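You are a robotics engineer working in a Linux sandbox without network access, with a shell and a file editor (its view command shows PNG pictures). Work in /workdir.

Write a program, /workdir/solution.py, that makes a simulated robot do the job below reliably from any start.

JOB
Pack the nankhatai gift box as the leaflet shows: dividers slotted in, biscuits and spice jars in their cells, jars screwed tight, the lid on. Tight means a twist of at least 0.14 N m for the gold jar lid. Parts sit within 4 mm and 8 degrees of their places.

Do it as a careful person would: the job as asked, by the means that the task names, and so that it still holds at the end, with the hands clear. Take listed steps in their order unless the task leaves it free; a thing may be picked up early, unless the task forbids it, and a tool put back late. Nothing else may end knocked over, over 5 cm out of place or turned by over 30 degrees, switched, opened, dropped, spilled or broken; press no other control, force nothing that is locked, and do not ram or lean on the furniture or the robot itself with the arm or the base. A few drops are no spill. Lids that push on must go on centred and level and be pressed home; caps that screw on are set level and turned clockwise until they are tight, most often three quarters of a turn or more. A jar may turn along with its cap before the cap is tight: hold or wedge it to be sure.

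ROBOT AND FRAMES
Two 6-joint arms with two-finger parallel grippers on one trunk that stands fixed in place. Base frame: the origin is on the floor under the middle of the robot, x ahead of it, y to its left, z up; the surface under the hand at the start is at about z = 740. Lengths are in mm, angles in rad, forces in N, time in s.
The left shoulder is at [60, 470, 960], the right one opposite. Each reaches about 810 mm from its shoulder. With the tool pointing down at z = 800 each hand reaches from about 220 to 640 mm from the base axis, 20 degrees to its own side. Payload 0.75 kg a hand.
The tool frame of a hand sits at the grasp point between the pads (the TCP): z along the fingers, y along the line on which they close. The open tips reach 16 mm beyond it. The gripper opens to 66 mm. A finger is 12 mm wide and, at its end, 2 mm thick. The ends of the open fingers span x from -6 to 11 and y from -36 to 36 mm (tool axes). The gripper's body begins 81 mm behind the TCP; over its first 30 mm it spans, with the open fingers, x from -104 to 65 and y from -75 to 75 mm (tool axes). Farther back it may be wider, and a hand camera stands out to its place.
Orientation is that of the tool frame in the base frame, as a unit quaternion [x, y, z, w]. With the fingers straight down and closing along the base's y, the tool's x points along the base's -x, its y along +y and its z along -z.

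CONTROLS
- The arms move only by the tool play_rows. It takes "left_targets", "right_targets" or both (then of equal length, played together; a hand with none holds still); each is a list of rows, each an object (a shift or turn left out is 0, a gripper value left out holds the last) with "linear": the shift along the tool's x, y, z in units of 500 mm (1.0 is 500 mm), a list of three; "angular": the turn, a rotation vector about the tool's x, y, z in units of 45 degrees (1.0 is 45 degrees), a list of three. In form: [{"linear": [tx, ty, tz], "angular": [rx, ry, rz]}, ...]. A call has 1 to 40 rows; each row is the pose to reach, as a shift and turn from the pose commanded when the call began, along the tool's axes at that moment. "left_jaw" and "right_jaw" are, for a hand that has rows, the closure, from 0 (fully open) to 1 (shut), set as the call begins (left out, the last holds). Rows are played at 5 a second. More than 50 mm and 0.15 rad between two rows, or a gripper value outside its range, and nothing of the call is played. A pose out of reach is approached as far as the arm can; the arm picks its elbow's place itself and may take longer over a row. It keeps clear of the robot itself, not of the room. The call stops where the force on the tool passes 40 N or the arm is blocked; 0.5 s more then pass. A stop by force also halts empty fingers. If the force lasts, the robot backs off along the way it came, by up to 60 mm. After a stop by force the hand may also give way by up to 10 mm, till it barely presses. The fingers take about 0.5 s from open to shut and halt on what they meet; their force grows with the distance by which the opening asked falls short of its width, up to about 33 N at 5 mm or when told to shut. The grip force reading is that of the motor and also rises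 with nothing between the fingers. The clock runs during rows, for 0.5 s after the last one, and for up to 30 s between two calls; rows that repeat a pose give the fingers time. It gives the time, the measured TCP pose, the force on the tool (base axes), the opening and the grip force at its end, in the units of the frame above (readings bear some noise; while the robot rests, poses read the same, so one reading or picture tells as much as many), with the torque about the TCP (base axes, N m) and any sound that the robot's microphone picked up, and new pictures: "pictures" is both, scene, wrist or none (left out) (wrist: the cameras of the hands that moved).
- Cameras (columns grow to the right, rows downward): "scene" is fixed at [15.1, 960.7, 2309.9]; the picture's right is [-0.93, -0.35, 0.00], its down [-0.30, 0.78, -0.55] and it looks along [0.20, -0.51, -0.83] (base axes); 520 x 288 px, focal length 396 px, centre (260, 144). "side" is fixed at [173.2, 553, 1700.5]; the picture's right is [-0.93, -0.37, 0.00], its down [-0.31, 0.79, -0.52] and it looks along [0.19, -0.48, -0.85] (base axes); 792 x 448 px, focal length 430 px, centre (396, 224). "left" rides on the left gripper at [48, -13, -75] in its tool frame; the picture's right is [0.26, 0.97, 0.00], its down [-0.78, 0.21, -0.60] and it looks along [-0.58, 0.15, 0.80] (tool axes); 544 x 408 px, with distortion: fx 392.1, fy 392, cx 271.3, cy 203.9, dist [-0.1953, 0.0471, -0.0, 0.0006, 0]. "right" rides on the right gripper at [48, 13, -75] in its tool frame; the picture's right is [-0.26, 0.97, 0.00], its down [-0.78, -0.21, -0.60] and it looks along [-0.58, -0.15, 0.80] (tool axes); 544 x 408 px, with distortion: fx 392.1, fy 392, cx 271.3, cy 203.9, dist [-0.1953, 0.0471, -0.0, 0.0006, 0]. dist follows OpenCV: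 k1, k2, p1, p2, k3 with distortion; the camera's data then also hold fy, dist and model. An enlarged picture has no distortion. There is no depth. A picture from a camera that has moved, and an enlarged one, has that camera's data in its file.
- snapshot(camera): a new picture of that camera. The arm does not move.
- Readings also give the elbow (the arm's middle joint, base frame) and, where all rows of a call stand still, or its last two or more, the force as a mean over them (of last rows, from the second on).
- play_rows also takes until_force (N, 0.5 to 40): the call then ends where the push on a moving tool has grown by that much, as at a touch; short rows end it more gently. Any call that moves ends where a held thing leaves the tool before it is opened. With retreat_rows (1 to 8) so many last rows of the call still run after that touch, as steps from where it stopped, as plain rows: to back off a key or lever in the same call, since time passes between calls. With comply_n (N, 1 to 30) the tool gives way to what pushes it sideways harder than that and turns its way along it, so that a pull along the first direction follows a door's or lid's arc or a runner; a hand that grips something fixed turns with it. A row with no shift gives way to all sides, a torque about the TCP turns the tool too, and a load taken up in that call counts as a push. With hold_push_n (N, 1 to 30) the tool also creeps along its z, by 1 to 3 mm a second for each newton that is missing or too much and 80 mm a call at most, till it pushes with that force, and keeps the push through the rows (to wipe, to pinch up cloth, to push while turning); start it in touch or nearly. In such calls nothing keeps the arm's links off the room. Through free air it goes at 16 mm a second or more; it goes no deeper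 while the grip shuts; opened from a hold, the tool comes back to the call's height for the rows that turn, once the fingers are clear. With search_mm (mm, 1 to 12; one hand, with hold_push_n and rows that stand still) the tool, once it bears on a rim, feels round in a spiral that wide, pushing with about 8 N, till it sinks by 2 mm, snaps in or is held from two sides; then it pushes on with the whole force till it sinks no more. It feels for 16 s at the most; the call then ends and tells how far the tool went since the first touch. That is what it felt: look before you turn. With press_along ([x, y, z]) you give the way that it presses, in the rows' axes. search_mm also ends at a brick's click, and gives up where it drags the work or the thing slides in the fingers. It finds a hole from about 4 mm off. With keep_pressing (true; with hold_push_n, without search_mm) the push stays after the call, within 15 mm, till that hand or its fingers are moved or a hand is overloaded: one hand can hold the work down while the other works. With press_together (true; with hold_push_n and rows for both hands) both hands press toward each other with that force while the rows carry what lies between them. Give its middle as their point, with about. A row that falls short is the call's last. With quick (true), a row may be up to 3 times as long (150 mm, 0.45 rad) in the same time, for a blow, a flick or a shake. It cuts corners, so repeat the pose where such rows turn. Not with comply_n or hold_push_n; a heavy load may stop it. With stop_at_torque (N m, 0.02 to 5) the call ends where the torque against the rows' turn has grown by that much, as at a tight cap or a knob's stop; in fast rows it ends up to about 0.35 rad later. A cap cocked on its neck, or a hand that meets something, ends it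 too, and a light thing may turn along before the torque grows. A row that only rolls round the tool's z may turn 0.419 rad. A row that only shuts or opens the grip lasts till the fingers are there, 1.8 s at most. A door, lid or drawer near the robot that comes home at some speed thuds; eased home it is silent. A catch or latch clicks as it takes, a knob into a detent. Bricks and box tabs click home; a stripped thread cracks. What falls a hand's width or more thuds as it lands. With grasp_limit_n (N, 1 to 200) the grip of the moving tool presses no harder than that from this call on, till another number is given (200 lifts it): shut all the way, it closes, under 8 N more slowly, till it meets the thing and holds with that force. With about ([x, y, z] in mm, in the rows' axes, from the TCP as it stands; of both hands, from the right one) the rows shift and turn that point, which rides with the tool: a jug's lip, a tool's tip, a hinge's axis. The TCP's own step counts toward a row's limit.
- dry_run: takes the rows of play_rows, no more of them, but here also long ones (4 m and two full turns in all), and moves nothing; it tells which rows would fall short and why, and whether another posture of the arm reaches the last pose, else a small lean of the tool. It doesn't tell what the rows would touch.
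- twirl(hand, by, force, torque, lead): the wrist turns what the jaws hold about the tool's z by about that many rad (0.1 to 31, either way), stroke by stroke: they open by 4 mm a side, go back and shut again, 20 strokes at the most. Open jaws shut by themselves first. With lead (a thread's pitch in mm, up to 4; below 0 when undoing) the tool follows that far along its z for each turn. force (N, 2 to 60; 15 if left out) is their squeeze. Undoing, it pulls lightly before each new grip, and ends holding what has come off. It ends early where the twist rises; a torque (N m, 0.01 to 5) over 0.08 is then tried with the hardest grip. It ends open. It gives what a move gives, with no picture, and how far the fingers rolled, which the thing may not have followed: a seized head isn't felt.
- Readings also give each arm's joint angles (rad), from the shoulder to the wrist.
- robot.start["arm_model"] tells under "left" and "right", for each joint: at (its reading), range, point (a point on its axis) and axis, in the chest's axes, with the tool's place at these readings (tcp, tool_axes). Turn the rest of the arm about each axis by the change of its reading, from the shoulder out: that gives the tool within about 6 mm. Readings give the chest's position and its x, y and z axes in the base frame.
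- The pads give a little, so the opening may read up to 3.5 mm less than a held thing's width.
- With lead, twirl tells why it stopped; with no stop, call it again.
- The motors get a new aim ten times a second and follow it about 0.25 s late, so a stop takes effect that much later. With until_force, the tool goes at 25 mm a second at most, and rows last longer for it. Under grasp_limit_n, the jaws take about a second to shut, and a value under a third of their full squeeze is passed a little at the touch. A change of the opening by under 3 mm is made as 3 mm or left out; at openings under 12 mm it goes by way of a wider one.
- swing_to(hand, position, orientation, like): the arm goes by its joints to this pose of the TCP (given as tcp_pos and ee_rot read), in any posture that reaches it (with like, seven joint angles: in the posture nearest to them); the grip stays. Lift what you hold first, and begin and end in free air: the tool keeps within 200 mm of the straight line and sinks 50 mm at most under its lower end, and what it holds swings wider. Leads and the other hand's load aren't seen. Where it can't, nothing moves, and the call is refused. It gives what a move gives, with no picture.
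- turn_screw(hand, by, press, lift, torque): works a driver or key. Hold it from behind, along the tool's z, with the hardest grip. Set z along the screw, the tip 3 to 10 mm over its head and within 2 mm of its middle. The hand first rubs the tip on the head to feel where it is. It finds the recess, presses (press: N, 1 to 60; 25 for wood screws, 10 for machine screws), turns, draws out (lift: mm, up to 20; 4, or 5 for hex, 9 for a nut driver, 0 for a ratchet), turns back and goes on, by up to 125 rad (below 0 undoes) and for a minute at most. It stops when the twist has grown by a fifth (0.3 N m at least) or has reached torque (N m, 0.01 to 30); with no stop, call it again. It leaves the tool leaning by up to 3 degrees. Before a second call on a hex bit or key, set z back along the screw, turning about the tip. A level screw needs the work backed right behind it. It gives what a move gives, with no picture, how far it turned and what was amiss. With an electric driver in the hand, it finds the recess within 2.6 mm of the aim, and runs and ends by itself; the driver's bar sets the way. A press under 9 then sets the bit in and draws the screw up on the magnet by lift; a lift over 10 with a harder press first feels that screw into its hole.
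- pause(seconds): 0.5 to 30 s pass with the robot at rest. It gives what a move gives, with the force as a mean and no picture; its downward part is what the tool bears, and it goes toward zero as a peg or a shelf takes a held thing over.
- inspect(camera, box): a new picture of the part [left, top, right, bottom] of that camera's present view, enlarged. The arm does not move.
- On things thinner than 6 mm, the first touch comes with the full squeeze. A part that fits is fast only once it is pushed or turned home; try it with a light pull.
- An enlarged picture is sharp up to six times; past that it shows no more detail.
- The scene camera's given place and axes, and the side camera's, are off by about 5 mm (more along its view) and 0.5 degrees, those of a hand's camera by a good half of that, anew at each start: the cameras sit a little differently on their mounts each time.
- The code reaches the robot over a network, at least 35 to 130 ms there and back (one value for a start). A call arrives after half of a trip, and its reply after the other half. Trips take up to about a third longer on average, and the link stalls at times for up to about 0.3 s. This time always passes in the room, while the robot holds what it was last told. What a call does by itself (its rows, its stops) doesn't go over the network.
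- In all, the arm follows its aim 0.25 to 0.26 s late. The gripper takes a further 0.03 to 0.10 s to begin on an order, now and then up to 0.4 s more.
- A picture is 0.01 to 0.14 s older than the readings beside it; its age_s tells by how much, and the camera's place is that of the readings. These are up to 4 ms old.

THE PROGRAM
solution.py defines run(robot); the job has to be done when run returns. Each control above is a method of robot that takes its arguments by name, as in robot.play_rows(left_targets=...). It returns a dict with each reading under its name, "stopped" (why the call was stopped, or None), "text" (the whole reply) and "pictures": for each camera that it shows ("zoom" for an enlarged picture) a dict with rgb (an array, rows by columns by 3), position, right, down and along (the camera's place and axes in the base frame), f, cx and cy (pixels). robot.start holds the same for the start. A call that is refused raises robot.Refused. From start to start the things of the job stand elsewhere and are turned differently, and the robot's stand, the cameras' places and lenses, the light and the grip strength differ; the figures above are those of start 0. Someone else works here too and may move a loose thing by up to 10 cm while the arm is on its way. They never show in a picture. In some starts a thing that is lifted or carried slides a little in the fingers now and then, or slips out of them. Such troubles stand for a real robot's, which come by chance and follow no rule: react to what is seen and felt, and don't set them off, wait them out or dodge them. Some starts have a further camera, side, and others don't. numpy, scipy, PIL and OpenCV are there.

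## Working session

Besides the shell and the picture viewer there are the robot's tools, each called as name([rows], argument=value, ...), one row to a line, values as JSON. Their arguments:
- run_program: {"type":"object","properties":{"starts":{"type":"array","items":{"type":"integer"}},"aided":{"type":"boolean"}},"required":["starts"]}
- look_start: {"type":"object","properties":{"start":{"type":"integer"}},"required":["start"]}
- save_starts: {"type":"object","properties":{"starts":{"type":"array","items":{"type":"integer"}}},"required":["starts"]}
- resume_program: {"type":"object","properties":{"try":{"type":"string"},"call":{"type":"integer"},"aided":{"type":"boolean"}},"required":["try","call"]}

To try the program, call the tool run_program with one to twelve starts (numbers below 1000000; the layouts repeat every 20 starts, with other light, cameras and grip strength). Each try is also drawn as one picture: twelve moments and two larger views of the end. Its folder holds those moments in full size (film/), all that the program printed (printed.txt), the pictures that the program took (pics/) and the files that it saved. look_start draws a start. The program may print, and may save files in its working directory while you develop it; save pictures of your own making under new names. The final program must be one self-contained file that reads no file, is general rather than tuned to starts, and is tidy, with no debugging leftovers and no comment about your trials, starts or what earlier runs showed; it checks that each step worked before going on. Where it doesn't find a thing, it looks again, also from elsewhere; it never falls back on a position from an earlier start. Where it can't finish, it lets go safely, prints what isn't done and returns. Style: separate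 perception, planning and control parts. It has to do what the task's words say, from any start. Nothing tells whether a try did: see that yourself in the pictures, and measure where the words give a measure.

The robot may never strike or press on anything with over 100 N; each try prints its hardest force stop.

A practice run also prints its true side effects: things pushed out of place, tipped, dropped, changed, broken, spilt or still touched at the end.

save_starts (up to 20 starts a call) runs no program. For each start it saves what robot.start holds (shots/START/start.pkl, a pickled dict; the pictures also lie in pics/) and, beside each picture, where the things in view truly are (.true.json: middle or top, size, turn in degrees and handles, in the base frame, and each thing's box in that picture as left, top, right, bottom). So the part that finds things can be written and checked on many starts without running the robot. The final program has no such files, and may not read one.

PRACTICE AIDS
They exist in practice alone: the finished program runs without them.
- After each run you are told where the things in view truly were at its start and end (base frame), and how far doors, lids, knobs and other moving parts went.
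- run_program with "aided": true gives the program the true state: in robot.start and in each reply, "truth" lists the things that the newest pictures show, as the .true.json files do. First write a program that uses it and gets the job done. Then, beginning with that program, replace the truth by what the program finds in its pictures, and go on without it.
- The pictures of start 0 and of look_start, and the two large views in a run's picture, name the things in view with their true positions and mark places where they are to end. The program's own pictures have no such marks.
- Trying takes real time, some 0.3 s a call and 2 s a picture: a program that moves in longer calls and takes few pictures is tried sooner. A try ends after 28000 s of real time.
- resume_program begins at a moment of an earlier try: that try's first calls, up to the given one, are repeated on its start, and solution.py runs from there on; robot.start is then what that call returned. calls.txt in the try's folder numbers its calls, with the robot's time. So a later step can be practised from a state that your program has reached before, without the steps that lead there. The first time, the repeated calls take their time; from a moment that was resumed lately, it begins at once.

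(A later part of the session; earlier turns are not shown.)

```bash
cd /workdir && cat src/i_job.py
```

```text
# =============================================================================
# Control: looking about
# =============================================================================

class Scout:
    """Moves the hands, one at a time, and keeps the scene up to date with their cameras."""
    ROUGHLY = [20, 20, 15, 0.1, 0.1, 0.1]
    CALIBRATION_VIEWS = [(420, 10, 0, 0), (320, 10, 0, 0), (230, 25, 0, 0), (400, 40, 0, 0), (250, 15, 25, 40),
                         (250, 20, 0, 90), (250, 15, -25, -40), (250, 20, 0, -90), (350, 30, -20, -30),
                         (350, 30, 20, 30)]
    SURVEY_AIMS = [(330, 60), (470, 60), (610, 60), (610, 270), (470, 270), (330, 270),
                   (330, 480), (470, 480), (610, 480)]

    def __init__(self, robot):
        self.scene = Scene()
        self.arms = left, right = Arm(robot, "left"), Arm(robot, "right")
        left.other, right.other = right, left
        self.models = [arm.model for arm in self.arms]

    def travel(self, arm, target, opening=None):
        points, thing = hand_points(opening or arm.gap), arm.load and arm.load.thing
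        if thing:
            points = np.vstack([points] + [block.faces(10) for block in thing.shape.blocks(inverse(arm.load.hold))])
        arm.follow(route(arm.model, arm.tool, target, points, self.scene.obstacles(thing)), opening=opening)

    def park(self, arm):
        if norm(difference(arm.tool, arm.rest)[:3]) > 80:
            self.travel(arm, arm.rest)

    def go(self, arm, target, opening=None):
        if not self.scene.hand:
            self.park(arm.other)
        self.travel(arm, target, opening)

    def look(self, arm, target, *wishes, **more):
        tool = viewpoint(arm.model, self.scene.obstacles(), np.array(target, float), *wishes, **more)
        if tool is None:
            raise Trouble(f"the {arm.side} hand has no place to look from")
        self.go(arm, tool, None if arm.load else Arm.OPEN)
        return arm.picture()

    def look_over(self, arm, middle, aside=0):
        """A picture of the whole box or lid."""
        return self.look(arm, middle - 45 * rot_z(heading(arm.model, middle))[:, 0], 320, -12, aside)

    def nearest_arm(self, point):
        return min(self.arms, key=lambda arm: norm(point - arm.kinematics.shoulder) + 1000 * bool(arm.load))

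    def calibrate(self):
        """Each hand looks at the box from many sides; all begins anew if the box moves meanwhile."""
        for attempt, aim in enumerate(((500, 0), (420, 120), (420, -80), (500, 0), (350, 0)), 1):
            rough = search_box(self.look(self.arms[0], aim + (TABLE,), 450, 10), self.ROUGHLY, UPRIGHT_READING)
            if rough and self.calibrate_on(Calibration(self.models, rough.pose, 70 * attempt)):
                return
        raise Trouble("the box is not to be found")

    def calibrate_on(self, calibration):
        for arm in self.arms:
            floors, misses = [], 0
            for view in self.CALIBRATION_VIEWS:
                floor = self.sight_box(arm, calibration, view)
                floors += [] if floor is None else [floor]
                misses += floor is None
                if misses == 3:
                    return False
            arm.cast = cast_of(np.vstack(floors)).astype(np.float32)
        self.scene.box = calibration.box
        return any(self.sight_box(self.arms[0], calibration, view) is not None for view in self.CALIBRATION_VIEWS[1:3])

    def sight_box(self, arm, calibration, view):
        """Adds a view to the calibration and gives the colours of the box's floor in it; None if it is of no use."""
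        picture = self.look(arm, calibration.box[:3, 3], *view)
        fit = fit_box(picture, self.ROUGHLY, calibration.box)
        if fit and calibration.add(arm.model, arm.joints, picture, fit):
            return floor_colours(picture, fit.pose)
        return None

    def survey(self, out=-10):
        """Pictures of the whole table."""
        return [self.look(arm, (x, y * np.sign(arm.rest[1, 3]), TABLE + 10), 390, out, facing=0)
                for arm in self.arms for x, y in self.SURVEY_AIMS]

    def explore(self):
        self.calibrate()
        pictures = self.survey()
        self.find_box(self.arms[1])
        self.scene.edges, self.scene.fixtures = find_surroundings(pictures, self.scene.box)
        self.scene.take_stock(pictures)
        if not self.knows_all():
            self.scene.take_stock(self.survey(out=12))

    def knows_all(self):
        return not any(self.scene.missing(kind) for kind in KINDS)

    def follow_traces(self):
        """Looks for what has gone missing around the places where it last was."""
        while self.scene.traces:
            trace = self.scene.traces.pop()
            if not self.knows_all():
                pictures = [self.look(self.nearest_arm(trace), trace, 340, out, aside)
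                            for out, aside in ((-10, 0), (10, 20), (10, -20))]
                self.scene.take_stock(pictures, area_around(trace, 170))

    def find_box(self, arm):
        """A picture of the box, which is searched for if it isn't where it was."""
        for aside in (0, 20, -20):
            picture = self.look_over(arm, self.scene.box[:3, 3] + BOX_RIM * EZ, aside)
            if self.scene.refit_box(picture, leeway=40):
                return picture
            wide = self.look(arm, self.scene.box[:3, 3], 450, 0, aside)
            fit = search_box(wide, [20, 20, 2, 0.01, 0.01, 0.1], self.scene.box)
            if fit:
                self.scene.move_box(fit.pose)
        raise Trouble("the box is not to be found")

    def look_closely(self, arm, thing, aside=0):
        if thing.shape.is_strip:
            facing = heading(arm.model, thing.middle)
            facing += wrapped(yaw_of(thing.pose) + np.pi / 2 - facing, np.pi)
            return self.look(arm, thing.middle, 260, 8, aside, facing=facing)
        if thing.shape is LID:
            return self.look_over(arm, thing.middle, aside)
        return self.look(arm, thing.middle, 190, 8 if thing.shape is CAP else -12, aside)

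    def locate(self, arm, thing):
        """Finds a loose thing again from close by, and gives the picture that shows it."""
        for aside in (0, 22):
            picture = self.look_closely(arm, thing, aside)
            if self.scene.refind(thing, [picture]):
                return picture
        self.scene.lose(thing)
        raise Trouble(f"the {thing.kind.name} is no longer where it was")

    def measure(self, arm, thing, aside=0):
        """A close picture of a packed thing, by which it and the box are brought up to date."""
        picture = self.look_closely(arm, thing, aside)
        self.scene.refit_box(picture)
        return picture, self.scene.refit(thing, picture, thing.play)

    def check_box(self, arm, new=None, closely=False):
        """Looks into the box. What isn't in its place on a closer look counts as loose again."""
        scene, overview = self.scene, self.find_box(arm)
        for thing in scene.packed():
            if thing.shape in DIVIDERS and thing is not new or scene.is_covered(thing):
                continue
            for aside in (0, 18) if closely or thing is new and thing.shape is BISCUIT else (None, 0, 18):
                if aside is None:
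                    picture, fit = overview, scene.refit(thing, overview, thing.play)
                else:
                    picture, fit = self.measure(arm, thing, aside)
                if thing.shape in DIVIDERS:
                    is_there = thing.shape.is_clear(fit)
                else:
                    is_there = fit.good(0.35, 15) and (thing is not new or scene.shows(picture, thing))
                if is_there and scene.is_in_place(thing):
                    break
            else:
                print(f"The {thing.kind.name} isn't in its place.")
                thing.packed = None


# =============================================================================
# Control: the job
# =============================================================================

class Packer(Scout):
    """Works through the leaflet's steps; after any trouble it looks again and takes up the work anew."""
    PATIENCE = 25
    TIGHT = 0.14        # N m
    FULL_THREAD = 5.5   # rad; a cap that feels tight sooner is tried once more

    def work(self):
        self.explore()
        setbacks = 0
        while self.scene.to_do() and setbacks < self.PATIENCE:
            count = len(self.scene.to_do())
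            try:
                self.do(easiest_step(self.models, self.scene))
            except Trouble as trouble:
                print(f"Trouble: {trouble}.")
                self.recover()
            setbacks += len(self.scene.to_do()) >= count

    def do(self, step):
        scene = self.scene
        if step.kind is None:
            self.bring_box(step)
            return scene.allows(step) and self.tighten(step)
        for out in (-10, 12):
            if not scene.loose(step.kind):
                scene.take_stock(self.survey(out))
        thing = choose_thing(self.models, scene, step)
        if thing is None:
            raise Trouble(f"no {step.kind.name} is to be found")
        options = [take_option(model, scene, thing) for model in self.models]
        if not (scene.is_inside(thing) or any(len(option.costs) for option in options)):
            scene.lose(thing)
            raise Trouble(f"what looks like the {thing.kind.name} is out of reach")
        if not thing.shape.is_fallen:
            self.bring_box(step, options)
        if thing.shape is LID and not scene.is_inside(thing):
            self.check_box(self.nearest_arm(scene.box[:3, 3]), closely=True)
        if not scene.allows(step):
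            return None
        arm = min(self.arms, key=lambda arm: plan_grasp(arm.model, scene, thing, step)[0])
        if step.jar:
            self.measure(arm, scene.packed_for(step.jar))
        self.grasp(arm, thing, step)
        if scene.is_in_cell(thing, step):
            self.nudge(arm, step)
        else:
            self.lift(arm)
            if thing.shape.is_fallen:
                arm = self.hand_over(arm, step)
            self.put(arm, step)
        return self.check_lid(arm, thing) if thing.shape is LID else self.check_part(arm, thing, step)

    def bring_box(self, step, options=None):
        """Slides the box to where the step can be done well."""
        for _ in range(3):
            free = [arm.model for arm in self.arms if not arm.load]
            slide = plan_slide(self.models, free, self.scene, step, options)
            if slide is None:
                return
            self.slide_box(self.arms[self.models.index(slide.model)], slide)

    def slide_box(self, arm, slide):
        scene = self.scene
        for _ in range(2):
            self.find_box(arm)
            if norm(difference(scene.box, slide.path[0])[:3]) > 6:
                return
            self.go(arm, shifted(scene.box @ slide.hold, 28 * EZ), WALL_GRIP.opening)
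            if scene.refit_box(arm.picture(), weakest=-1):
                break
        try:
            arm.move(scene.box @ slide.hold)
            arm.shut(WALL_GRIP)
        except Trouble:
            scene.failed_holds.append(slide.hold)
            raise
        hold = inverse(scene.box) @ arm.tool
        tools = [arm.tool] + list(slide.path[1:] @ hold)
        try:
            arm.follow([q for a, b in zip(tools, tools[1:]) for q in line(arm.model, a, b, 8)], touch=True)
        finally:
            scene.move_box(arm.tool @ inverse(hold))
        arm.relax()
        arm.open(WALL_GRIP.release)
        arm.rise(45)
        self.check_box(arm)

    def grasp(self, arm, thing, step):
        """Takes the thing after a look from right over it. At a mat's edge only two views tell whether it leans."""
        scene, pictures = self.scene, [self.locate(arm, thing)]
        for attempt in (1, 2, 3):
            grip, before = grip_for(scene, thing), thing.pose
            cost, grasp = plan_grasp(arm.model, scene, thing, step)
            if not np.isfinite(cost):
                raise Trouble(f"the {thing.kind.name} is out of reach")
            self.go(arm, thing.pose @ shifted(grasp, (thing.shape.top - grip.tips + 14) * EZ), grip.opening)
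            pictures.append(arm.picture())
            if scene.is_inside(thing):
                scene.refit_box(pictures[-1])
            may_lean = (len(scene.shapes_of(thing.kind)) > 1
                        or thing.shape.turns > 2 and len(scene.supports(thing.shape, thing.middle)) > 1)
            doubt = 0.15 if may_lean and scene.refind(thing, pictures) else 0.4
            lean = 0.015 + doubt * tilt_of(thing.pose)
            if not thing.shape.is_clear(scene.refit(thing, pictures[-1], [2.5, 2.5, 1.5, lean, lean, 0.04])):
                pictures = [self.locate(arm, thing)]
            elif is_slight(difference(thing.pose, before), 4, 5 * DEG * attempt):
                break
        else:
            raise Trouble(f"the {thing.kind.name} isn't seen clearly")
        arm.move(thing.pose @ shifted(grasp, (thing.shape.top - grip.tips + 3) * EZ))
        arm.move(thing.pose @ grasp, step=6)
        arm.shut(grip)
        arm.load = Load(thing, grip, pinched(inverse(thing.pose) @ arm.tool, grasp), thing.pose)

    @staticmethod
    def lift(arm):
        load = arm.load
        for height in (24, 14, 14):
            arm.rise(height)
            if (load.thing.pose - load.origin)[2, 3] > 14:
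                return
        raise Trouble(f"the {load.thing.kind.name} is stuck")

    def hand_over(self, giver, step):
        """The hand holds out a fallen part upright. The other one, which is given back, takes it from above."""
        scene, taker, load = self.scene, giver.other, giver.load
        thing, grip = load.thing, GRIPS[step.kind.shape]
        plan = plan_handover(giver.model, taker.model, scene, load)
        if plan is None:
            raise Trouble(f"the {thing.kind.name} can't be handed over")
        tool, grasp = plan
        self.go(giver, tool)
        offered = Thing(thing.kind, thing.pose @ thing.shape.standing)
        scene.hand = hand_blocks(giver.tool, giver.gap)
        try:
            self.approach(taker, offered, grasp)
            taker.shut(grip)
        except Trouble:
            taker.open(grip.opening)
            if norm(taker.tool[:3, 3] - offered.middle) < 80:
                taker.move(taker.tool @ pose(-50 * EZ))
            raise
        finally:
            scene.hand = []
        thing.shape = offered.shape
        taker.load = Load(thing, grip, pinched(inverse(offered.pose) @ taker.tool, grasp), scene.box @ step.place)
        giver.open(load.grip.release)
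        giver.move(shifted(giver.tool, -60 * unit(giver.tool[:3, 2] * [1, 1, 0])))
        self.bring_box(step, [held_option(taker.model, taker.load.hold)])
        taker.load.origin = scene.box @ step.place
        return taker

    def approach(self, arm, offered, grasp):
        """Brings the fingers round a part that the other hand holds out, by what the camera shows of it."""
        def see(pictures, spread, reaches):
            guesses = [shifted(offered.pose, spread[0] * way) for way in np.vstack([0 * EX, np.eye(3), -np.eye(3)])]
            fit = best_fit(pictures, offered.shape.outline, guesses, spread, reaches, self.scene.hand)
            if not offered.shape.is_clear(fit):
                raise Trouble(f"the {offered.kind.name} isn't seen in the other hand")
            offered.pose = fit.pose

        grip = GRIPS[offered.shape]
        views = [self.look_closely(arm, offered, aside) for aside in (-15, 15)]
        see(views, [6, 6, 6, 0.15, 0.15, 0.15], (16, 10, 6, 3, 2))
        self.go(arm, offered.pose @ shifted(grasp, (offered.shape.top - grip.tips + 20) * EZ), grip.opening)
        see(views + [arm.picture()], [2, 2, 2, 0.04, 0.04, 0.04], (8, 4, 2))
        arm.reach(offered.pose @ grasp)

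    def nudge(self, arm, step):
        """Slides the held thing to the middle of its cell."""
        thing = arm.load.thing
        place = thing.shape.nearest(self.scene.box @ step.place, thing.pose)
        now = flat_pose(*thing.middle[:2], place[2, 3], yaw_of(thing.pose))
        arm.reach(shifted(place, EZ) @ inverse(now) @ arm.tool)
        self.let_go(arm)
        thing.pose, thing.packed = place, step

    def put(self, arm, step):
        thing, grip = arm.load.thing, arm.load.grip
        for attempt in range(6):
            place = self.line_up(arm, step)
            if self.lower(arm, place) < grip.slack + grip.doubt + 0.3 * attempt:
                break
            print(f"The {thing.kind.name} has caught on something.")
            arm.relax()
            arm.rise(24)
            if step.jar:
                self.measure(arm.other, self.scene.packed_for(step.jar))
        else:
            raise Trouble(f"the {thing.kind.name} won't go in")
        self.let_go(arm)
        thing.pose, thing.packed = flat_pose(*thing.pose[:2, 3], place[2, 3], yaw_of(thing.pose)), step

    def line_up(self, arm, step):
        """Brings the held thing over its place, sees both in one picture and gives that place."""
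        scene, load = self.scene, arm.load
        grip, is_lid = load.grip, load.thing.shape is LID
        trust = {"weakest": 0.48} if is_lid else {}
        for _ in range(6):
            cost, place = plan_place(arm.model, scene, load.thing, step, load.hold)
            if not np.isfinite(cost):
                raise Trouble(f"the place of the {load.thing.kind.name} is out of reach")
            target = shifted(scene.box @ place, grip.hover * EZ) @ load.hold
            self.go(arm, target)
            if not arm.holds(grip):
                raise Trouble(f"the {load.thing.kind.name} has slipped out")
            picture = arm.picture()
            load.hold = refit_hold(picture, arm.tool, load.thing.shape, load.hold)
            if is_lid:
                picture.tones *= WINDOW_HAZE
            if not scene.refit_box(picture, **trust):
                self.find_box(arm.other)
                trust = {"leeway": 8, "weakest": -1}
                self.bring_box(step, [held_option(arm.model, load.hold)])
            elif is_slight(difference(shifted(scene.box @ place, grip.hover * EZ) @ load.hold, target), 4, 3 * DEG):
                return scene.box @ place
        raise Trouble(f"the {load.thing.kind.name} can't be lined up")

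    @staticmethod
    def lower(arm, place):
        """Lowers the held thing, seats it and gives the height over its place at which it has come to rest."""
        thing, grip, hold = arm.load.thing, arm.load.grip, arm.load.hold

        def height():
            return (thing.pose - place)[2, 3]

        def tool_at(level):
            return shifted(place, level * EZ) @ hold

        arm.reach(tool_at(grip.entry + 4))
        for level in sorted({max(grip.entry - 10, grip.drop), grip.drop}, reverse=True):
            arm.move(tool_at(level), step=4, touch=True)
            if height() > level + 6.5:
                arm.wiggle(tool_at(height() - 7))
                arm.move(tool_at(level), step=4, touch=True)
            if height() > level + 6.5:
                return np.inf
        if grip.press:
            with suppress(Blocked):
                arm.press(tool_at(0), grip.press)
                if height() > grip.slack:
                    arm.wiggle(tool_at(height() - 3))
                arm.press(tool_at(0), grip.press)
        elif norm((thing.pose - place)[:2, 3]) > 1.2:
            arm.reach(tool_at(grip.drop))
        return height()

    @staticmethod
    def let_go(arm):
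        shape, grip = arm.load.thing.shape, arm.load.grip
        arm.relax()
        arm.open(grip.release)
        arm.rise(shape.top - grip.tips + 12)

    def check_part(self, arm, thing, step):
        self.check_box(arm, thing)
        if step.jar and thing.packed:
            jar = self.scene.packed_for(step.jar)
            jar.shape, jar.pose = CLOSED_JAR, shifted(jar.pose, (thing.pose - jar.pose)[:3, 3] * [1, 1, 0])
            self.scene.things.remove(thing)

    def check_lid(self, arm, lid):
        """A lid whose foot is down at the box's floor is home, even if the press has pushed both aside a little."""
        scene = self.scene
        self.locate(arm, lid)
        if np.all(scene.misfit(lid, STEPS[-1]) < (25, 3, 15)) and tilt_of(lid.pose) < 1.5 * DEG:
            seen = lid.pose
            scene.move_box(facing_like(seen, scene.box))
            lid.pose, lid.packed = seen, STEPS[-1]
        else:
            print("The box lid isn't home.")
            lid.packed = None

    def tighten(self, step):
        """Screws a cap down, stroke by stroke; the jar's corners wedge in its cell and hold it."""
        scene, grip = self.scene, TWIST_GRIP
        jar = scene.packed_for(step.jar)
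        arm = min(self.arms, key=lambda arm: twist_costs(arm.model, scene.box, step))
        self.go(arm, upright(arm.model, apply(jar.pose, (grip.tips + 25) * EZ), -ROLL_LIMIT), grip.opening)
        picture = arm.picture()
        is_seen = scene.refit_box(picture)
        cap = Thing(JAR_CAP, jar.pose @ pose(CAP_SET_ON * EZ))
        if not (is_seen and CAP.is_clear(scene.refit(cap, picture, [2.5, 2.5, 1.5, 0.01, 0.01, 0.01], jar))):
            raise Trouble(f"the lid of the {jar.kind.name} isn't where it was")
        axis = apply(scene.box @ step.jar.place, grip.tips * EZ)
        middle, turned, was_stiff = cap.pose[:2, 3], 0.0, False
        for _ in range(5):
            arm.reach(upright(arm.model, np.r_[middle, axis[2]], -ROLL_LIMIT))
            arm.shut(grip)
            is_stiff = self.stroke(arm, axis)
            arm.relax()
            middle, turned = apply(arm.tool, PAD)[:2], turned + arm.joints[5] + ROLL_LIMIT
            if is_stiff and (was_stiff or turned > self.FULL_THREAD):
                jar.shape = TIGHT_JAR
                square = upright(arm.model, apply(arm.tool, FINGER_END), arm.joints[5] - WEDGE_TURN)
                arm.move(square, touch=True)
                arm.reach(shifted(square, (axis - apply(square, FINGER_END)) * [1, 1, 0] + EZ))
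                arm.relax()
                break
            was_stiff = is_stiff
            arm.open(grip.release)
            arm.rise(9)
            arm.follow([np.r_[arm.joints[:5], -ROLL_LIMIT]])
        jar.pose = flat_pose(*apply(arm.tool, PAD)[:2], jar.pose[2, 3], yaw_of(scene.box))
        arm.open(grip.release)
        arm.rise(25)
        self.check_box(arm)

    def stroke(self, arm, axis):
        """Rolls the wrist clockwise round the axis; True once the twist is over its mark beyond the readings' doubt.

        The hand presses harder while the twist lasts, so that the box doesn't turn. The stroke ends
        early where the fingers slip off the cap's middle or slide down it.
        """
        twists, gap = np.zeros(2), arm.gap
        while arm.joints[5] < ROLL_LIMIT - 0.2 and (twists > 0.1).sum() < 12:
            roll = 0.3 if twists[-1] < 0.05 and twists[-2] < 0.09 else 0.06
            force = TWIST_GRIP.press + 0.3 * (twists > 0.1).sum()
            arm.press(upright(arm.model, axis, arm.joints[5] + roll), force, roll)
            twists = np.r_[twists, arm.twist()]
            if (twists[-2:].min() > self.TIGHT + 0.06
                    or any(twists[-count:].mean() > self.TIGHT + 0.075 / count ** 0.5 for count in range(3, 9))):
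                return True
            if apply(arm.tool, FINGER_END)[2] < axis[2] - 5 or arm.gap < gap - 1.3:
                break
        return False

    def free_hands(self):
        """Puts back what is held, lets go and rises."""
        for arm in self.arms:
            load = arm.load
            arm.relax()
            if load and arm.holds(load.grip):
                if norm((load.thing.pose - load.origin)[:2, 3]) > 10:
                    self.go(arm, shifted(load.origin, 30 * EZ) @ load.hold)
                    arm.reach(shifted(load.origin, 12 * EZ) @ load.hold)
                arm.move(load.origin @ load.hold, step=5, touch=True)
                if (load.thing.pose - load.origin)[2, 3] > 4:
                    arm.wiggle(load.origin @ load.hold)
                self.let_go(arm)
                continue
            if load:
                fallen = load.thing.pose
                load.thing.pose = flat_pose(*fallen[:2, 3], load.origin[2, 3], yaw_of(fallen))
                self.scene.upset.add(load.thing.kind)
            arm.open(min(arm.gap + 10, Arm.OPEN))
            if arm.tool[2, 3] < TABLE + 110:
                arm.rise(50)

    def recover(self):
        try:
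            self.free_hands()
            arm = self.nearest_arm(self.scene.box[:3, 3])
            lids = list(filter(self.scene.is_inside, self.scene.loose(BOX_LID)))
            self.check_lid(arm, *lids) if lids else self.check_box(arm)
            self.follow_traces()
        except Trouble as trouble:
            print(f"More trouble: {trouble}.")


def run(robot):
    packer = Packer(robot)
    try:
        packer.work()
    except Exception as trouble:
        print(f"Giving up: {trouble}.")
    try:
        if any(arm.load for arm in packer.arms):
            packer.free_hands()
        for arm in packer.arms:
            packer.park(arm)
    except Trouble as trouble:
        print(f"The hands aren't clear: {trouble}.")
    left = [step.name for step in packer.scene.to_do()]
    print("Not done: " + "; ".join(left) + "." if left else "The box is packed and closed.")
```

```bash
cd /workdir && cat src/g_plan.py
```

```text
# =============================================================================
# Planning: grips, and what a pose of the hand costs
# =============================================================================

@dataclass
class Grip:
    """How a part is held and put in its place."""
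    tips: float         # height of the fingertips over the part's foot
    width: float        # of the part between the pads
    opening: float      # of the hand on its way to the part
    release: float      # the opening that lets it go
    force: float
    entry: float = 21   # the height over its place at which it may first touch something
    press: float = 0    # the push that seats it
    slack: float = 4    # how high over its place it may seem to be when it is seated
    doubt: float = 0    # how much higher it is still let go, because it may have taken hold of what is under it
    hover: float = 36   # the height over its place at which it is lined up
    drop: float = 0     # the height over its place to which it is lowered without pressing
    offsets: tuple = (0,)
    lifts: tuple = (0,)
    yaws: tuple = (0,)
    leans: tuple = (0,)


DIVIDER_GRIP = Grip(9, 2.5, 20, 14, 200, press=8, slack=6.5, offsets=(0, -15, 15, -41, 41, -73, 73), lifts=(0, 4),
                    leans=np.r_[-21:-15:3, -15:-9:2, -9:9:3, 9:15:2, 15:22:3] * DEG)
SHOULDER_GRIP = Grip(23, 46, 64, 53, 20, press=1.5)
GRIPS = {LONG: DIVIDER_GRIP, SHORT: DIVIDER_GRIP, CLOSED_JAR: SHOULDER_GRIP,
         JAR: Grip(19, 46, 64, 53, 20, slack=8, drop=4),
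         TIGHT_JAR: Grip(39, 42, 54, 54, 200, press=1.5, yaws=(0, np.pi / 4)),
         CAP: Grip(3, 42, 60, 52, 200, entry=6.5, press=2.5, slack=2, doubt=2.4, hover=24, drop=2),
         BISCUIT: Grip(11.5, 49, 62, 53, 4, slack=13, drop=9),
         LID: Grip(60, 24, 45, 45, 200, press=18, slack=3, hover=60, yaws=np.arange(0, 180, 15) * DEG)}
FLAT_GRIP = Grip(-3, 21, 36, 36, 8, offsets=(-70, -50, 50, 70), yaws=(0, np.pi))
FALLEN_GRIPS = {LONG: FLAT_GRIP, SHORT: FLAT_GRIP, JAR: Grip(17, 46, 64, 64, 20, yaws=(0, np.pi)),
                CAP: Grip(1, 42, 56, 56, 20), BISCUIT: Grip(17, 48.5, 60, 60, 4, lifts=(0, 5), yaws=(0, np.pi))}
GRIPS.update({shape: FALLEN_GRIPS[standing] for standing in FALLEN for shape in FALLEN[standing]})
WALL_GRIP = Grip(BOX_RIM - 12, 8, 20, 18, 25)
GRIPS_IN_CELL = {JAR: replace(SHOULDER_GRIP, opening=53), BISCUIT: Grip(23, 43.5, 54, 52, 4)}
TWIST_GRIP = Grip(41.5, 42, 54, 54, 200, press=1)
ROLL_LIMIT = 2.85
JOINT_MARGINS = np.array([0.1, 0.035, 0.33, 0.1, 0.1, 0.1])
WEDGE_TURN = 23 * DEG       # how far a jar turns before its corners wedge in its cell
TILTS = np.arange(-36, 37, 6) * DEG

HAND_BLOCKS = [Block(pose((56, 0, -83)), np.array([9, 28, 10])), Block(pose((0, 0, -93)), np.array([28, 72, 12])),
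               Block(pose((-67, 0, -119)), np.array([37, 35, 16])), Block(pose((0, 0, -170)), np.array([42, 42, 30]))]
HAND_BODY = np.vstack([block.faces(16) for block in HAND_BLOCKS])


def hand_points(opening):
    levels = (16, 12, 8, 3, -3, -10, -18, -28, -38, -50, -70)
    return np.vstack([finger_points(opening, sign, levels, 4) for sign in (-1, 1)] + [HAND_BODY])


ROBOT_CORNER = np.array([188.0, 845.0])     # x and z; the arms won't take a hand behind and below it
HAND_CORNERS = np.vstack([block.faces(np.inf) for block in HAND_BLOCKS[:3]]
                         + [finger_points(54, sign, (16, -10, -30, -50)) for sign in (-1, 1)])


def hand_blocks(tool, opening):
    pieces = [finger_points(opening, sign, levels) for sign in (-1, 1)
              for levels in ((16, 4), (4, -10), (-10, -30), (-30, -50), (-50, -70))]
    fingers = [Block(pose((piece.min(0) + piece.max(0)) / 2), np.ptp(piece, 0) / 2) for piece in pieces]
    return [Block(tool @ block.pose, block.half) for block in HAND_BLOCKS + fingers]


def hold_at(tips, yaw, tilt):
    """Tool poses with the fingers' ends over these points, tilted about the line on which they close."""
    rotation = rot_z(yaw) @ rot_y(-tilt) @ TOOL_DOWN
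    rise = PAD_HALF * (np.cos(tilt) + abs(np.sin(tilt)))
    return pose(tips + np.multiply.outer(rise, EZ) - rotation @ PAD, rotation)


def intrusion(kinematics, joints):
    """How deep the hand gets into the room that the robot keeps free round its own body."""
    points = apply_each(kinematics.forward(joints), HAND_CORNERS)[..., ::2]
    return np.maximum((ROBOT_CORNER - points).min(-1).max(-1), 0)


def stretch(model, tools):
    """A hand works best with its elbow well bent and away from the robot's body; out of reach costs infinity."""
    q, is_near = model.joints(tools), tools[..., 0, 3] < ROBOT_CORNER[0] + 150
    low, high = model.kinematics.limits.T
    cost = np.array((np.maximum(1.0 - q[..., 2], 0) / 0.27) ** 2 + 0.02 * q[..., 5] ** 2)
    cost[is_near] += (intrusion(model.kinematics, q[is_near]) / 2) ** 2
    return np.where(np.all((q > low + JOINT_MARGINS) & (q < high - JOINT_MARGINS), -1), cost, np.inf)


def strain(model, tools):
    """The stretch, and more for a hand that isn't upright."""
    return stretch(model, tools) + (tilt_of(tools) / (22 * DEG)) ** 2


def clearances(tools, points, blocks):
    """The least distance of these points of the tool from each block that is near, for each pose."""
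    placed = apply_each(tools, points)
    near = [block for block in blocks if block.distance(tools[:, :3, 3]).min() < norm(points).max() + 30]
    return np.stack([block.distance(placed).min(-1) for block in near] + [np.full(len(tools), 99.0)], -1)


def effort(model, tools, opening, blocks, room=5.0):
    """The strain of each pose, and more where the hand has less than this room."""
    cost = strain(model, tools)
    worth = cost < cost.min() + 12
    if blocks and worth.any():
        lack = np.maximum(room - clearances(tools[worth], hand_points(opening), blocks), 0)
        cost[worth] += ((lack / (0.5 * room)) ** 2).sum(-1)
    return np.where(worth, cost, np.inf)


# =============================================================================
# Planning: where to look from, and the way there
# =============================================================================

ROW_TURN = 0.11
SIGHT = unit(np.array([0, -0.27, 1]))   # in the camera's axes: the part of the picture that the fingers leave free


def heading(model, point):
    away = point - model.kinematics.shoulder
    return np.arctan2(away[1], away[0])


def viewpoint(model, blocks, target, distance, out=0, aside=0, roll=0, facing=None):
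    """The tool pose nearest to these wishes (in degrees) from which the camera has the target in view."""
    outward = rot_z(heading(model, target))
    wish = ((outward if facing is None else rot_z(facing))
            @ rot_y(-out * DEG) @ rot_x(aside * DEG) @ rot_z(roll * DEG) @ TOOL_DOWN)
    more_out, farther = grid(range(0, 60, 4), (1, 1.1, 1.2, 1.35, 1.5, 1.8, 2.2)).T
    rotation = outward @ rot_y(-more_out * DEG) @ outward.T @ wish
    seen = apply(model.mount, np.outer(distance * farther, SIGHT))
    tools = pose(target - np.einsum("nij,nj->ni", rotation, seen), rotation)
    cost = (more_out / 15 + 4 * (farther - 1) + 1e-3 * strain(model, tools) + 2 * (model.joints(tools)[:, 2] < 0.5)
            + np.maximum(25 - clearances(tools, hand_points(66), blocks).min(-1), 0))
    return tools[cost.argmin()] if cost.min() < 20 else None


def line(model, a, b, step):
    """Joint angles along the straight way between two true poses."""
    change = difference(b, a)
    count = int(np.ceil(max(norm(change[:3]) / step, norm(change[3:]) / ROW_TURN, 1e-3)))
    return [model.joints(nudged(a, change * k / count)) for k in range(1, count + 1)]


def sweep(kinematics, a, b, step=35.0, angle=ROW_TURN):
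    """Joint angles along the straight way between two sets of joint angles."""
    change = np.diff(kinematics.forward(np.linspace(a, b, 21)), axis=0)
    shift, turned = norm(change[:, :3, 3]).max(), norm(change[:, :3, :3].reshape(-1, 9)).max() / np.sqrt(2)
    return list(np.linspace(a, b, 1 + int(np.ceil(20 * max(shift / step, turned / angle, 1e-3))))[1:])


def route(model, start, target, points, blocks):
    """Joint angles of a way up, across and down on which these points of the tool keep clear."""
    far = norm(target[:2, 3] - start[:2, 3]) > 120
    ways = []
    for floor in np.arange(72 if far else 0, 260, 18) + TABLE:
        up, over = (shifted(tool, max(0, floor - apply(tool, points)[:, 2].min()) * EZ) for tool in (start, target))
        across = sweep(model.kinematics, model.joints(up), model.joints(over))
        room = clearances(model.tool(np.array([model.joints(up)] + across)), points, blocks).min()
        ways.append((min(room, 12) - 0.01 * floor, up, over, across))
        if room > 12:
            break
    _, up, over, across = max(ways, key=lambda way: way[0])
    rise = line(model, start, up, 25) + [model.joints(up)] if up[2, 3] > start[2, 3] + 1 else []
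    fall = [model.joints(over)] + line(model, over, target, 15) if over[2, 3] > target[2, 3] + 1 else []
    return rise + across + fall


# =============================================================================
# Planning: how to take a part and how to put it in
# =============================================================================

@dataclass
class Option:
    """The ways in which one hand can take a part: as it will hold it, as it takes it, and what that costs."""
    model: HandModel
    holds: np.ndarray
    grasps: np.ndarray
    costs: np.ndarray


def grip_for(scene, thing):
    """In the box the hand opens less, and its fingers have to stay over the dividers."""
    grip = GRIPS[thing.shape]
    if not scene.is_inside(thing):
        return grip
    if thing.shape in GRIPS_IN_CELL and scene.in_box(thing)[2, 3] < BOX_FLOOR + 4:
        return GRIPS_IN_CELL[thing.shape]
    return replace(grip, opening=grip.release)


def take_option(model, scene, thing, roughly=False):
    """A divider at the edge of reach may be taken by a hand that leans; it straightens as it comes free.

    The deeper such a grip, the more it binds the divider in its holder.
    """
    grip, blocks = grip_for(scene, thing), [] if roughly else scene.obstacles(thing)
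    offset, lift, yaw, tilt = grid(grip.offsets, grip.lifts, grip.yaws, TILTS).T
    holds = hold_at(np.outer(offset, EX) + np.outer(grip.tips + lift, EZ), yaw, tilt)
    leans, pivot = np.array(grip.leans, float), pose((grip.tips + PAD_HALF) * EZ)
    changes = (pivot @ pose(rotation=rot_x(leans)) @ inverse(pivot))[:, None] @ thing.shape.alike
    grasps = changes.reshape(-1, 4, 4) @ holds[:, None]
    binding = np.outer(1 - lift / 10, np.repeat(leans / (4 * DEG), thing.shape.turns) ** 2)
    costs = (effort(model, thing.pose @ grasps, grip.opening, blocks) + binding
             + ((offset / 70) ** 2 + lift / 3)[:, None])
    keep = np.isfinite(costs.min(1))
    return Option(model, holds[keep], grasps[np.arange(len(holds)), costs.argmin(1)][keep], costs.min(1)[keep])


def held_option(model, hold):
    return Option(model, hold[None], hold[None], np.zeros(1))


def choose_thing(models, scene, step):
    """The loose part for this step: one that lies amiss in the box or has fallen over, else the easiest to take."""
    def cost(thing):
        options = [take_option(model, scene, thing) for model in models]
        amiss = norm((scene.in_box(thing) - step.place)[:2, 3]) / 100 - 100 if scene.is_inside(thing) else 0
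        return min(option.costs.min(initial=np.inf) for option in options) + amiss - 50 * thing.shape.is_fallen
    return min(scene.loose(step.kind), key=cost, default=None)


def placing_effort(model, scene, thing, step, holds):
    grip = GRIPS[thing.shape]
    tools = scene.box @ shifted(scene.place_for(step), grip.drop * EZ) @ thing.shape.alike @ holds[:, None]
    return effort(model, tools, grip.release, scene.obstacles(thing), room=3.5)


def meeting_places():
    """Poses between the hands, high over the table, in which a part may go from one to the other."""
    x, y, z, yaw, tilt = grid((330, 380, 430), (-40, 0, 40), (180, 260), range(0, 360, 15), range(-36, 37, 12)).T
    return flat_pose(x, y, TABLE + z, yaw * DEG) @ pose(rotation=rot_y(tilt * DEG))


def offering_effort(model, thing, holds):
    """What it costs to hold out a fallen part, for each hold and meeting place.

    The hand comes from its own side, and its wrist has to stay high over the table.
    """
    places, holds = meeting_places(), inverse(thing.shape.standing) @ holds
    tools = places @ holds[:, None]
    across = -np.sign(model.kinematics.shoulder[1]) * tools[..., 1, 2]
    from_above = np.maximum(-holds[:, 2, 2:3], 0)
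    wrist = tools[..., 2, 3] - model.kinematics.hand * tools[..., 2, 2] - TABLE
    return (stretch(model, tools) + (np.maximum(0.7 - across, 0) / 0.15) ** 2 + (from_above / 0.1) ** 2
            + (tilt_of(places) / (15 * DEG)) ** 2 + (np.maximum(150 - wrist, 0) / 8) ** 2)


def plan_handover(giver, taker, scene, load):
    """The pose of the tool that holds out a fallen part, and that of the other tool on the standing part."""
    thing, places = load.thing, meeting_places()
    grip, hold = GRIPS[thing.kind.shape], inverse(thing.shape.standing) @ load.hold
    holds = hold_at(np.outer(grip.offsets[:3], EX) + grip.tips * EZ, 0.0, 0.0)
    grasps = (thing.kind.shape.alike[:, None] @ holds).reshape(-1, 4, 4)
    room = clearances(grasps, hand_points(grip.opening), hand_blocks(hold, load.grip.width)).min(1)
    costs = (offering_effort(giver, thing, load.hold[None]).T + stretch(taker, places[:, None] @ grasps)
             + (np.maximum(25 - room, 0) / 8) ** 2)
    for index in np.argsort(costs.min(1))[:40]:
        tool = places[index] @ hold
        if costs[index].min() < 40 and clearances(tool[None], HAND_BODY, scene.obstacles(thing)).min() > 15:
            return tool, grasps[costs[index].argmin()]
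    return None


def plan_grasp(model, scene, thing, step):
    """The cost of the best way for this hand to pack the thing, and the tool's pose on the thing."""
    option = take_option(model, scene, thing)
    if not len(option.costs):
        return np.inf, None
    later = (offering_effort(model, thing, option.holds) if thing.shape.is_fallen
             else placing_effort(model, scene, thing, step, option.holds))
    costs = option.costs + later.min(1)
    return costs.min(), option.grasps[costs.argmin()]


def plan_place(model, scene, thing, step, hold):
    """The cost of the best way to put in the thing as it is held, and its pose in the box then."""
    costs = placing_effort(model, scene, thing, step, hold[None])[0]
    return costs.min(), scene.place_for(step) @ thing.shape.alike[costs.argmin()]


def upright(model, tips, roll):
    """The upright tool pose with the fingers' ends round this point and the wrist rolled to this angle."""
    tool = model.tool(np.r_[model.joints(hold_at(tips, 0.0, 0.0))[:5], roll])
    return hold_at(tips, yaw_of(tool @ pose(rotation=TOOL_DOWN)), 0.0)


def twist_costs(model, boxes, step):
    return 2 * strain(model, pose((boxes @ step.place)[..., :3, 3] + PAD[2] * EZ, TOOL_DOWN))


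# =============================================================================
# Planning: where to slide the box so that the hands reach into it
# =============================================================================

class BoxMap:
    """The places (x, y, yaw) to which the box can be slid, and the shortest way to each that keeps clear."""
    AXES = np.arange(270, 700, 10), np.arange(-250, 251, 5), np.arange(-180, 180, 10) * DEG
    STRIDE = np.array([10, 5, 17])

    def __init__(self, scene):
        self.start = np.r_[scene.box[:2, 3], yaw_of(scene.box)]
        cells = grid(*self.AXES)
        overhang = beyond_table(scene.edges, cells) + 100
        room = self.room(scene, cells)
        first = (norm(cells[:, :2] - self.start[:2]) + 100 * abs(wrapped(cells[:, 2] - self.start[2]))).argmin()
        usable = (room > min(5, room[first] - 2)) & (overhang < max(30, overhang[first] + 1))
        self.cells, room, overhang = cells[usable], room[usable], overhang[usable]
        number = np.where(usable, np.cumsum(usable) - 1, -1)
        nodes = np.pad(number.reshape([len(axis) for axis in self.AXES]), [(1, 1), (1, 1), (0, 0)], constant_values=-1)
        links = []
        for move in grid(*[(-1, 0, 1)] * 3):
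            other = np.roll(nodes, move.astype(int), (0, 1, 2))
            a, b = (side[(nodes >= 0) & (other >= 0)] for side in (nodes, other))
            links.append([norm(move * self.STRIDE) * (1 + np.maximum(14 - room[b], 0) / 4), a, b])
        length, a, b = np.concatenate(links, 1)
        graph = sparse.csr_matrix((length, (a.astype(int), b.astype(int))), (len(room), len(room)))
        length, self.previous = sparse.csgraph.dijkstra(graph, indices=number[first], return_predecessors=True)
        self.goals = np.flatnonzero(np.isfinite(length) & (room > 9) & (self.cells[:, 0] < 560)
                                    & ((room < 16) | (self.cells[:, 1] % 20 == 0)))
        self.places = flat_pose(*self.cells[self.goals, :2].T, TABLE, self.cells[self.goals, 2])
        self.drawback = ((np.maximum(overhang, 0) / 50) ** 2 + length / 800)[self.goals]

    @staticmethod
    def room(scene, cells):
        """The distance of the box's foot from everything else, at each of these places."""
        corner, step = np.array([100.0, -420.0]), 2.0
        spots = np.stack(np.broadcast_arrays(*np.ogrid[100:860:step, -420:420:step], TABLE), -1)
        blocks = scene.fixtures + [thing.blocks()[0] for thing in scene.loose() if not scene.is_inside(thing)]
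        free = np.min([block.aside(spots) for block in blocks] + [np.full(spots.shape[:2], 99.0)], 0)
        foot = box_blocks(np.eye(4))[0].faces(15)
        foot = foot[(foot[:, 2] < 1) & np.any(abs(foot[:, :2]) > BOX_FOOT - 1, 1)]
        room, rotations = np.inf, rot_z(cells[:, 2])[:, :2]
        for point in foot:
            x, y = np.rint((cells[:, :2] + rotations @ point - corner) / step).astype(int).T
            room = np.minimum(room, free[x, y])
        return room

    def path(self, goal):
        """Poses of the box on its way to one of the places."""
        nodes = [self.goals[goal]]
        while self.previous[nodes[-1]] >= 0:
            nodes.append(self.previous[nodes[-1]])
        way = np.vstack([self.start, self.cells[nodes[-2::-1] or nodes]])
        way[:, 2] = np.unwrap(way[:, 2])
        for _ in range(2):
            way[1:-1] = (way[:-2] + 2 * way[1:-1] + way[2:]) / 4
        return flat_pose(way[:, 0], way[:, 1], TABLE, way[:, 2])


def step_costs(models, scene, step, boxes, options=None):
    """What a step would cost with the box at each of these places."""
    if step.kind is None:
        return np.min([twist_costs(model, boxes, step) for model in models], 0)
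    if options is None:
        options = [take_option(model, scene, thing, True) for model in models for thing in scene.loose(step.kind)]
    least = min((option.costs.min(initial=np.inf) for option in options), default=np.inf)
    places = step.place @ step.kind.shape.alike[::1 + step.kind.shape.turns // 12]
    best, tried = np.full(len(boxes), np.inf), set()
    for option in sorted(options, key=lambda option: option.costs.min(initial=np.inf)):
        for hold, cost in zip(option.holds, option.costs):
            key = (option.model, hold.tobytes())
            if cost < least + 2.5 and key not in tried:
                tried.add(key)
                best = np.minimum(best, cost - least + strain(option.model, boxes[:, None] @ (places @ hold)).min(1))
    return best


def easiest_step(models, scene):
    """Of the steps that the leaflet allows now, the one that suits the box's place best. What fell goes first."""
    fallen = [thing.kind for thing in scene.things if thing.shape.is_fallen]
    return min(filter(scene.allows, scene.to_do()),
               key=lambda step: (step.kind not in fallen, step_costs(models, scene, step, scene.box[None])[0]))


def wall_holds():
    holds = []
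    for axis, normal, along in walls():
        offset, yaw, tilt = grid(range(-72, 73, 12), np.array([0.5, -0.5] if axis == 0 else [0, 1]) * np.pi,
                                 np.array([-20, 0, 20]) * DEG).T
        middle = normal * (BOX_OUTER[axis] + BOX_INNER[axis]) / 2 + WALL_GRIP.tips * EZ
        holds.append(hold_at(middle + np.outer(offset, along), yaw, tilt))
    return np.concatenate(holds)


@dataclass
class Slide:
    model: HandModel
    hold: np.ndarray    # the tool's pose on the box's wall
    path: np.ndarray    # the box's poses


def plan_slide(models, free_models, scene, step, options=None):
    """A slide of the box that eases this step and the next ones by enough to be worth it, or None."""
    if step_costs(models, scene, step, scene.box[None], options)[0] < 0.8:
        return None
    box_map = BoxMap(scene)
    boxes = np.concatenate([box_map.places, scene.box[None]])
    costs = np.minimum(step_costs(models, scene, step, boxes, options), 30 + norm(boxes[:, :2, 3]) / 50)
    for count, later in enumerate([other for other in scene.to_do() if other is not step][:6], 1):
        costs += 0.8 ** count * np.minimum(step_costs(models, scene, later, boxes), 2.5)
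    gain = costs[-1] - costs[:-1] - box_map.drawback - 0.8
    yaws = box_map.cells[box_map.goals, 2]
    goals = [goal for yaw in np.unique(yaws) for goal in np.argsort(-gain * (yaws == yaw))[:4]
             if gain[goal] > 0 and yaws[goal] == yaw]
    holds, slides = wall_holds(), []
    for failed in scene.failed_holds[-4:]:
        holds = holds[norm((holds - failed)[:, :2, 3]) > 40]
    for model in free_models if goals else ():
        first = effort(model, scene.box @ holds, WALL_GRIP.opening, scene.obstacles(), room=4.0)
        best = np.argsort(first)[:60]
        for goal in goals:
            path = box_map.path(goal)
            tools = path @ holds[best, None]
            jumps = abs(np.diff(model.joints(tools)[..., 5], axis=1)).max(1) > 1
            worth = gain[goal] - 0.25 * (first[best] + strain(model, tools).max(1)) - 99 * jumps
            slides += [(worth[k], Slide(model, holds[best[k]], path)) for k in np.argsort(-worth)[:3] if worth[k] > 0]
    outside = scene.fixtures + [block for thing in scene.loose() if not scene.is_inside(thing)
                                for block in thing.blocks()]
    for _, slide in sorted(slides, key=lambda slide: -slide[0]):
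        if clearances(slide.path @ slide.hold, hand_points(WALL_GRIP.opening), outside).min() > 4:
            return slide
    return None
```

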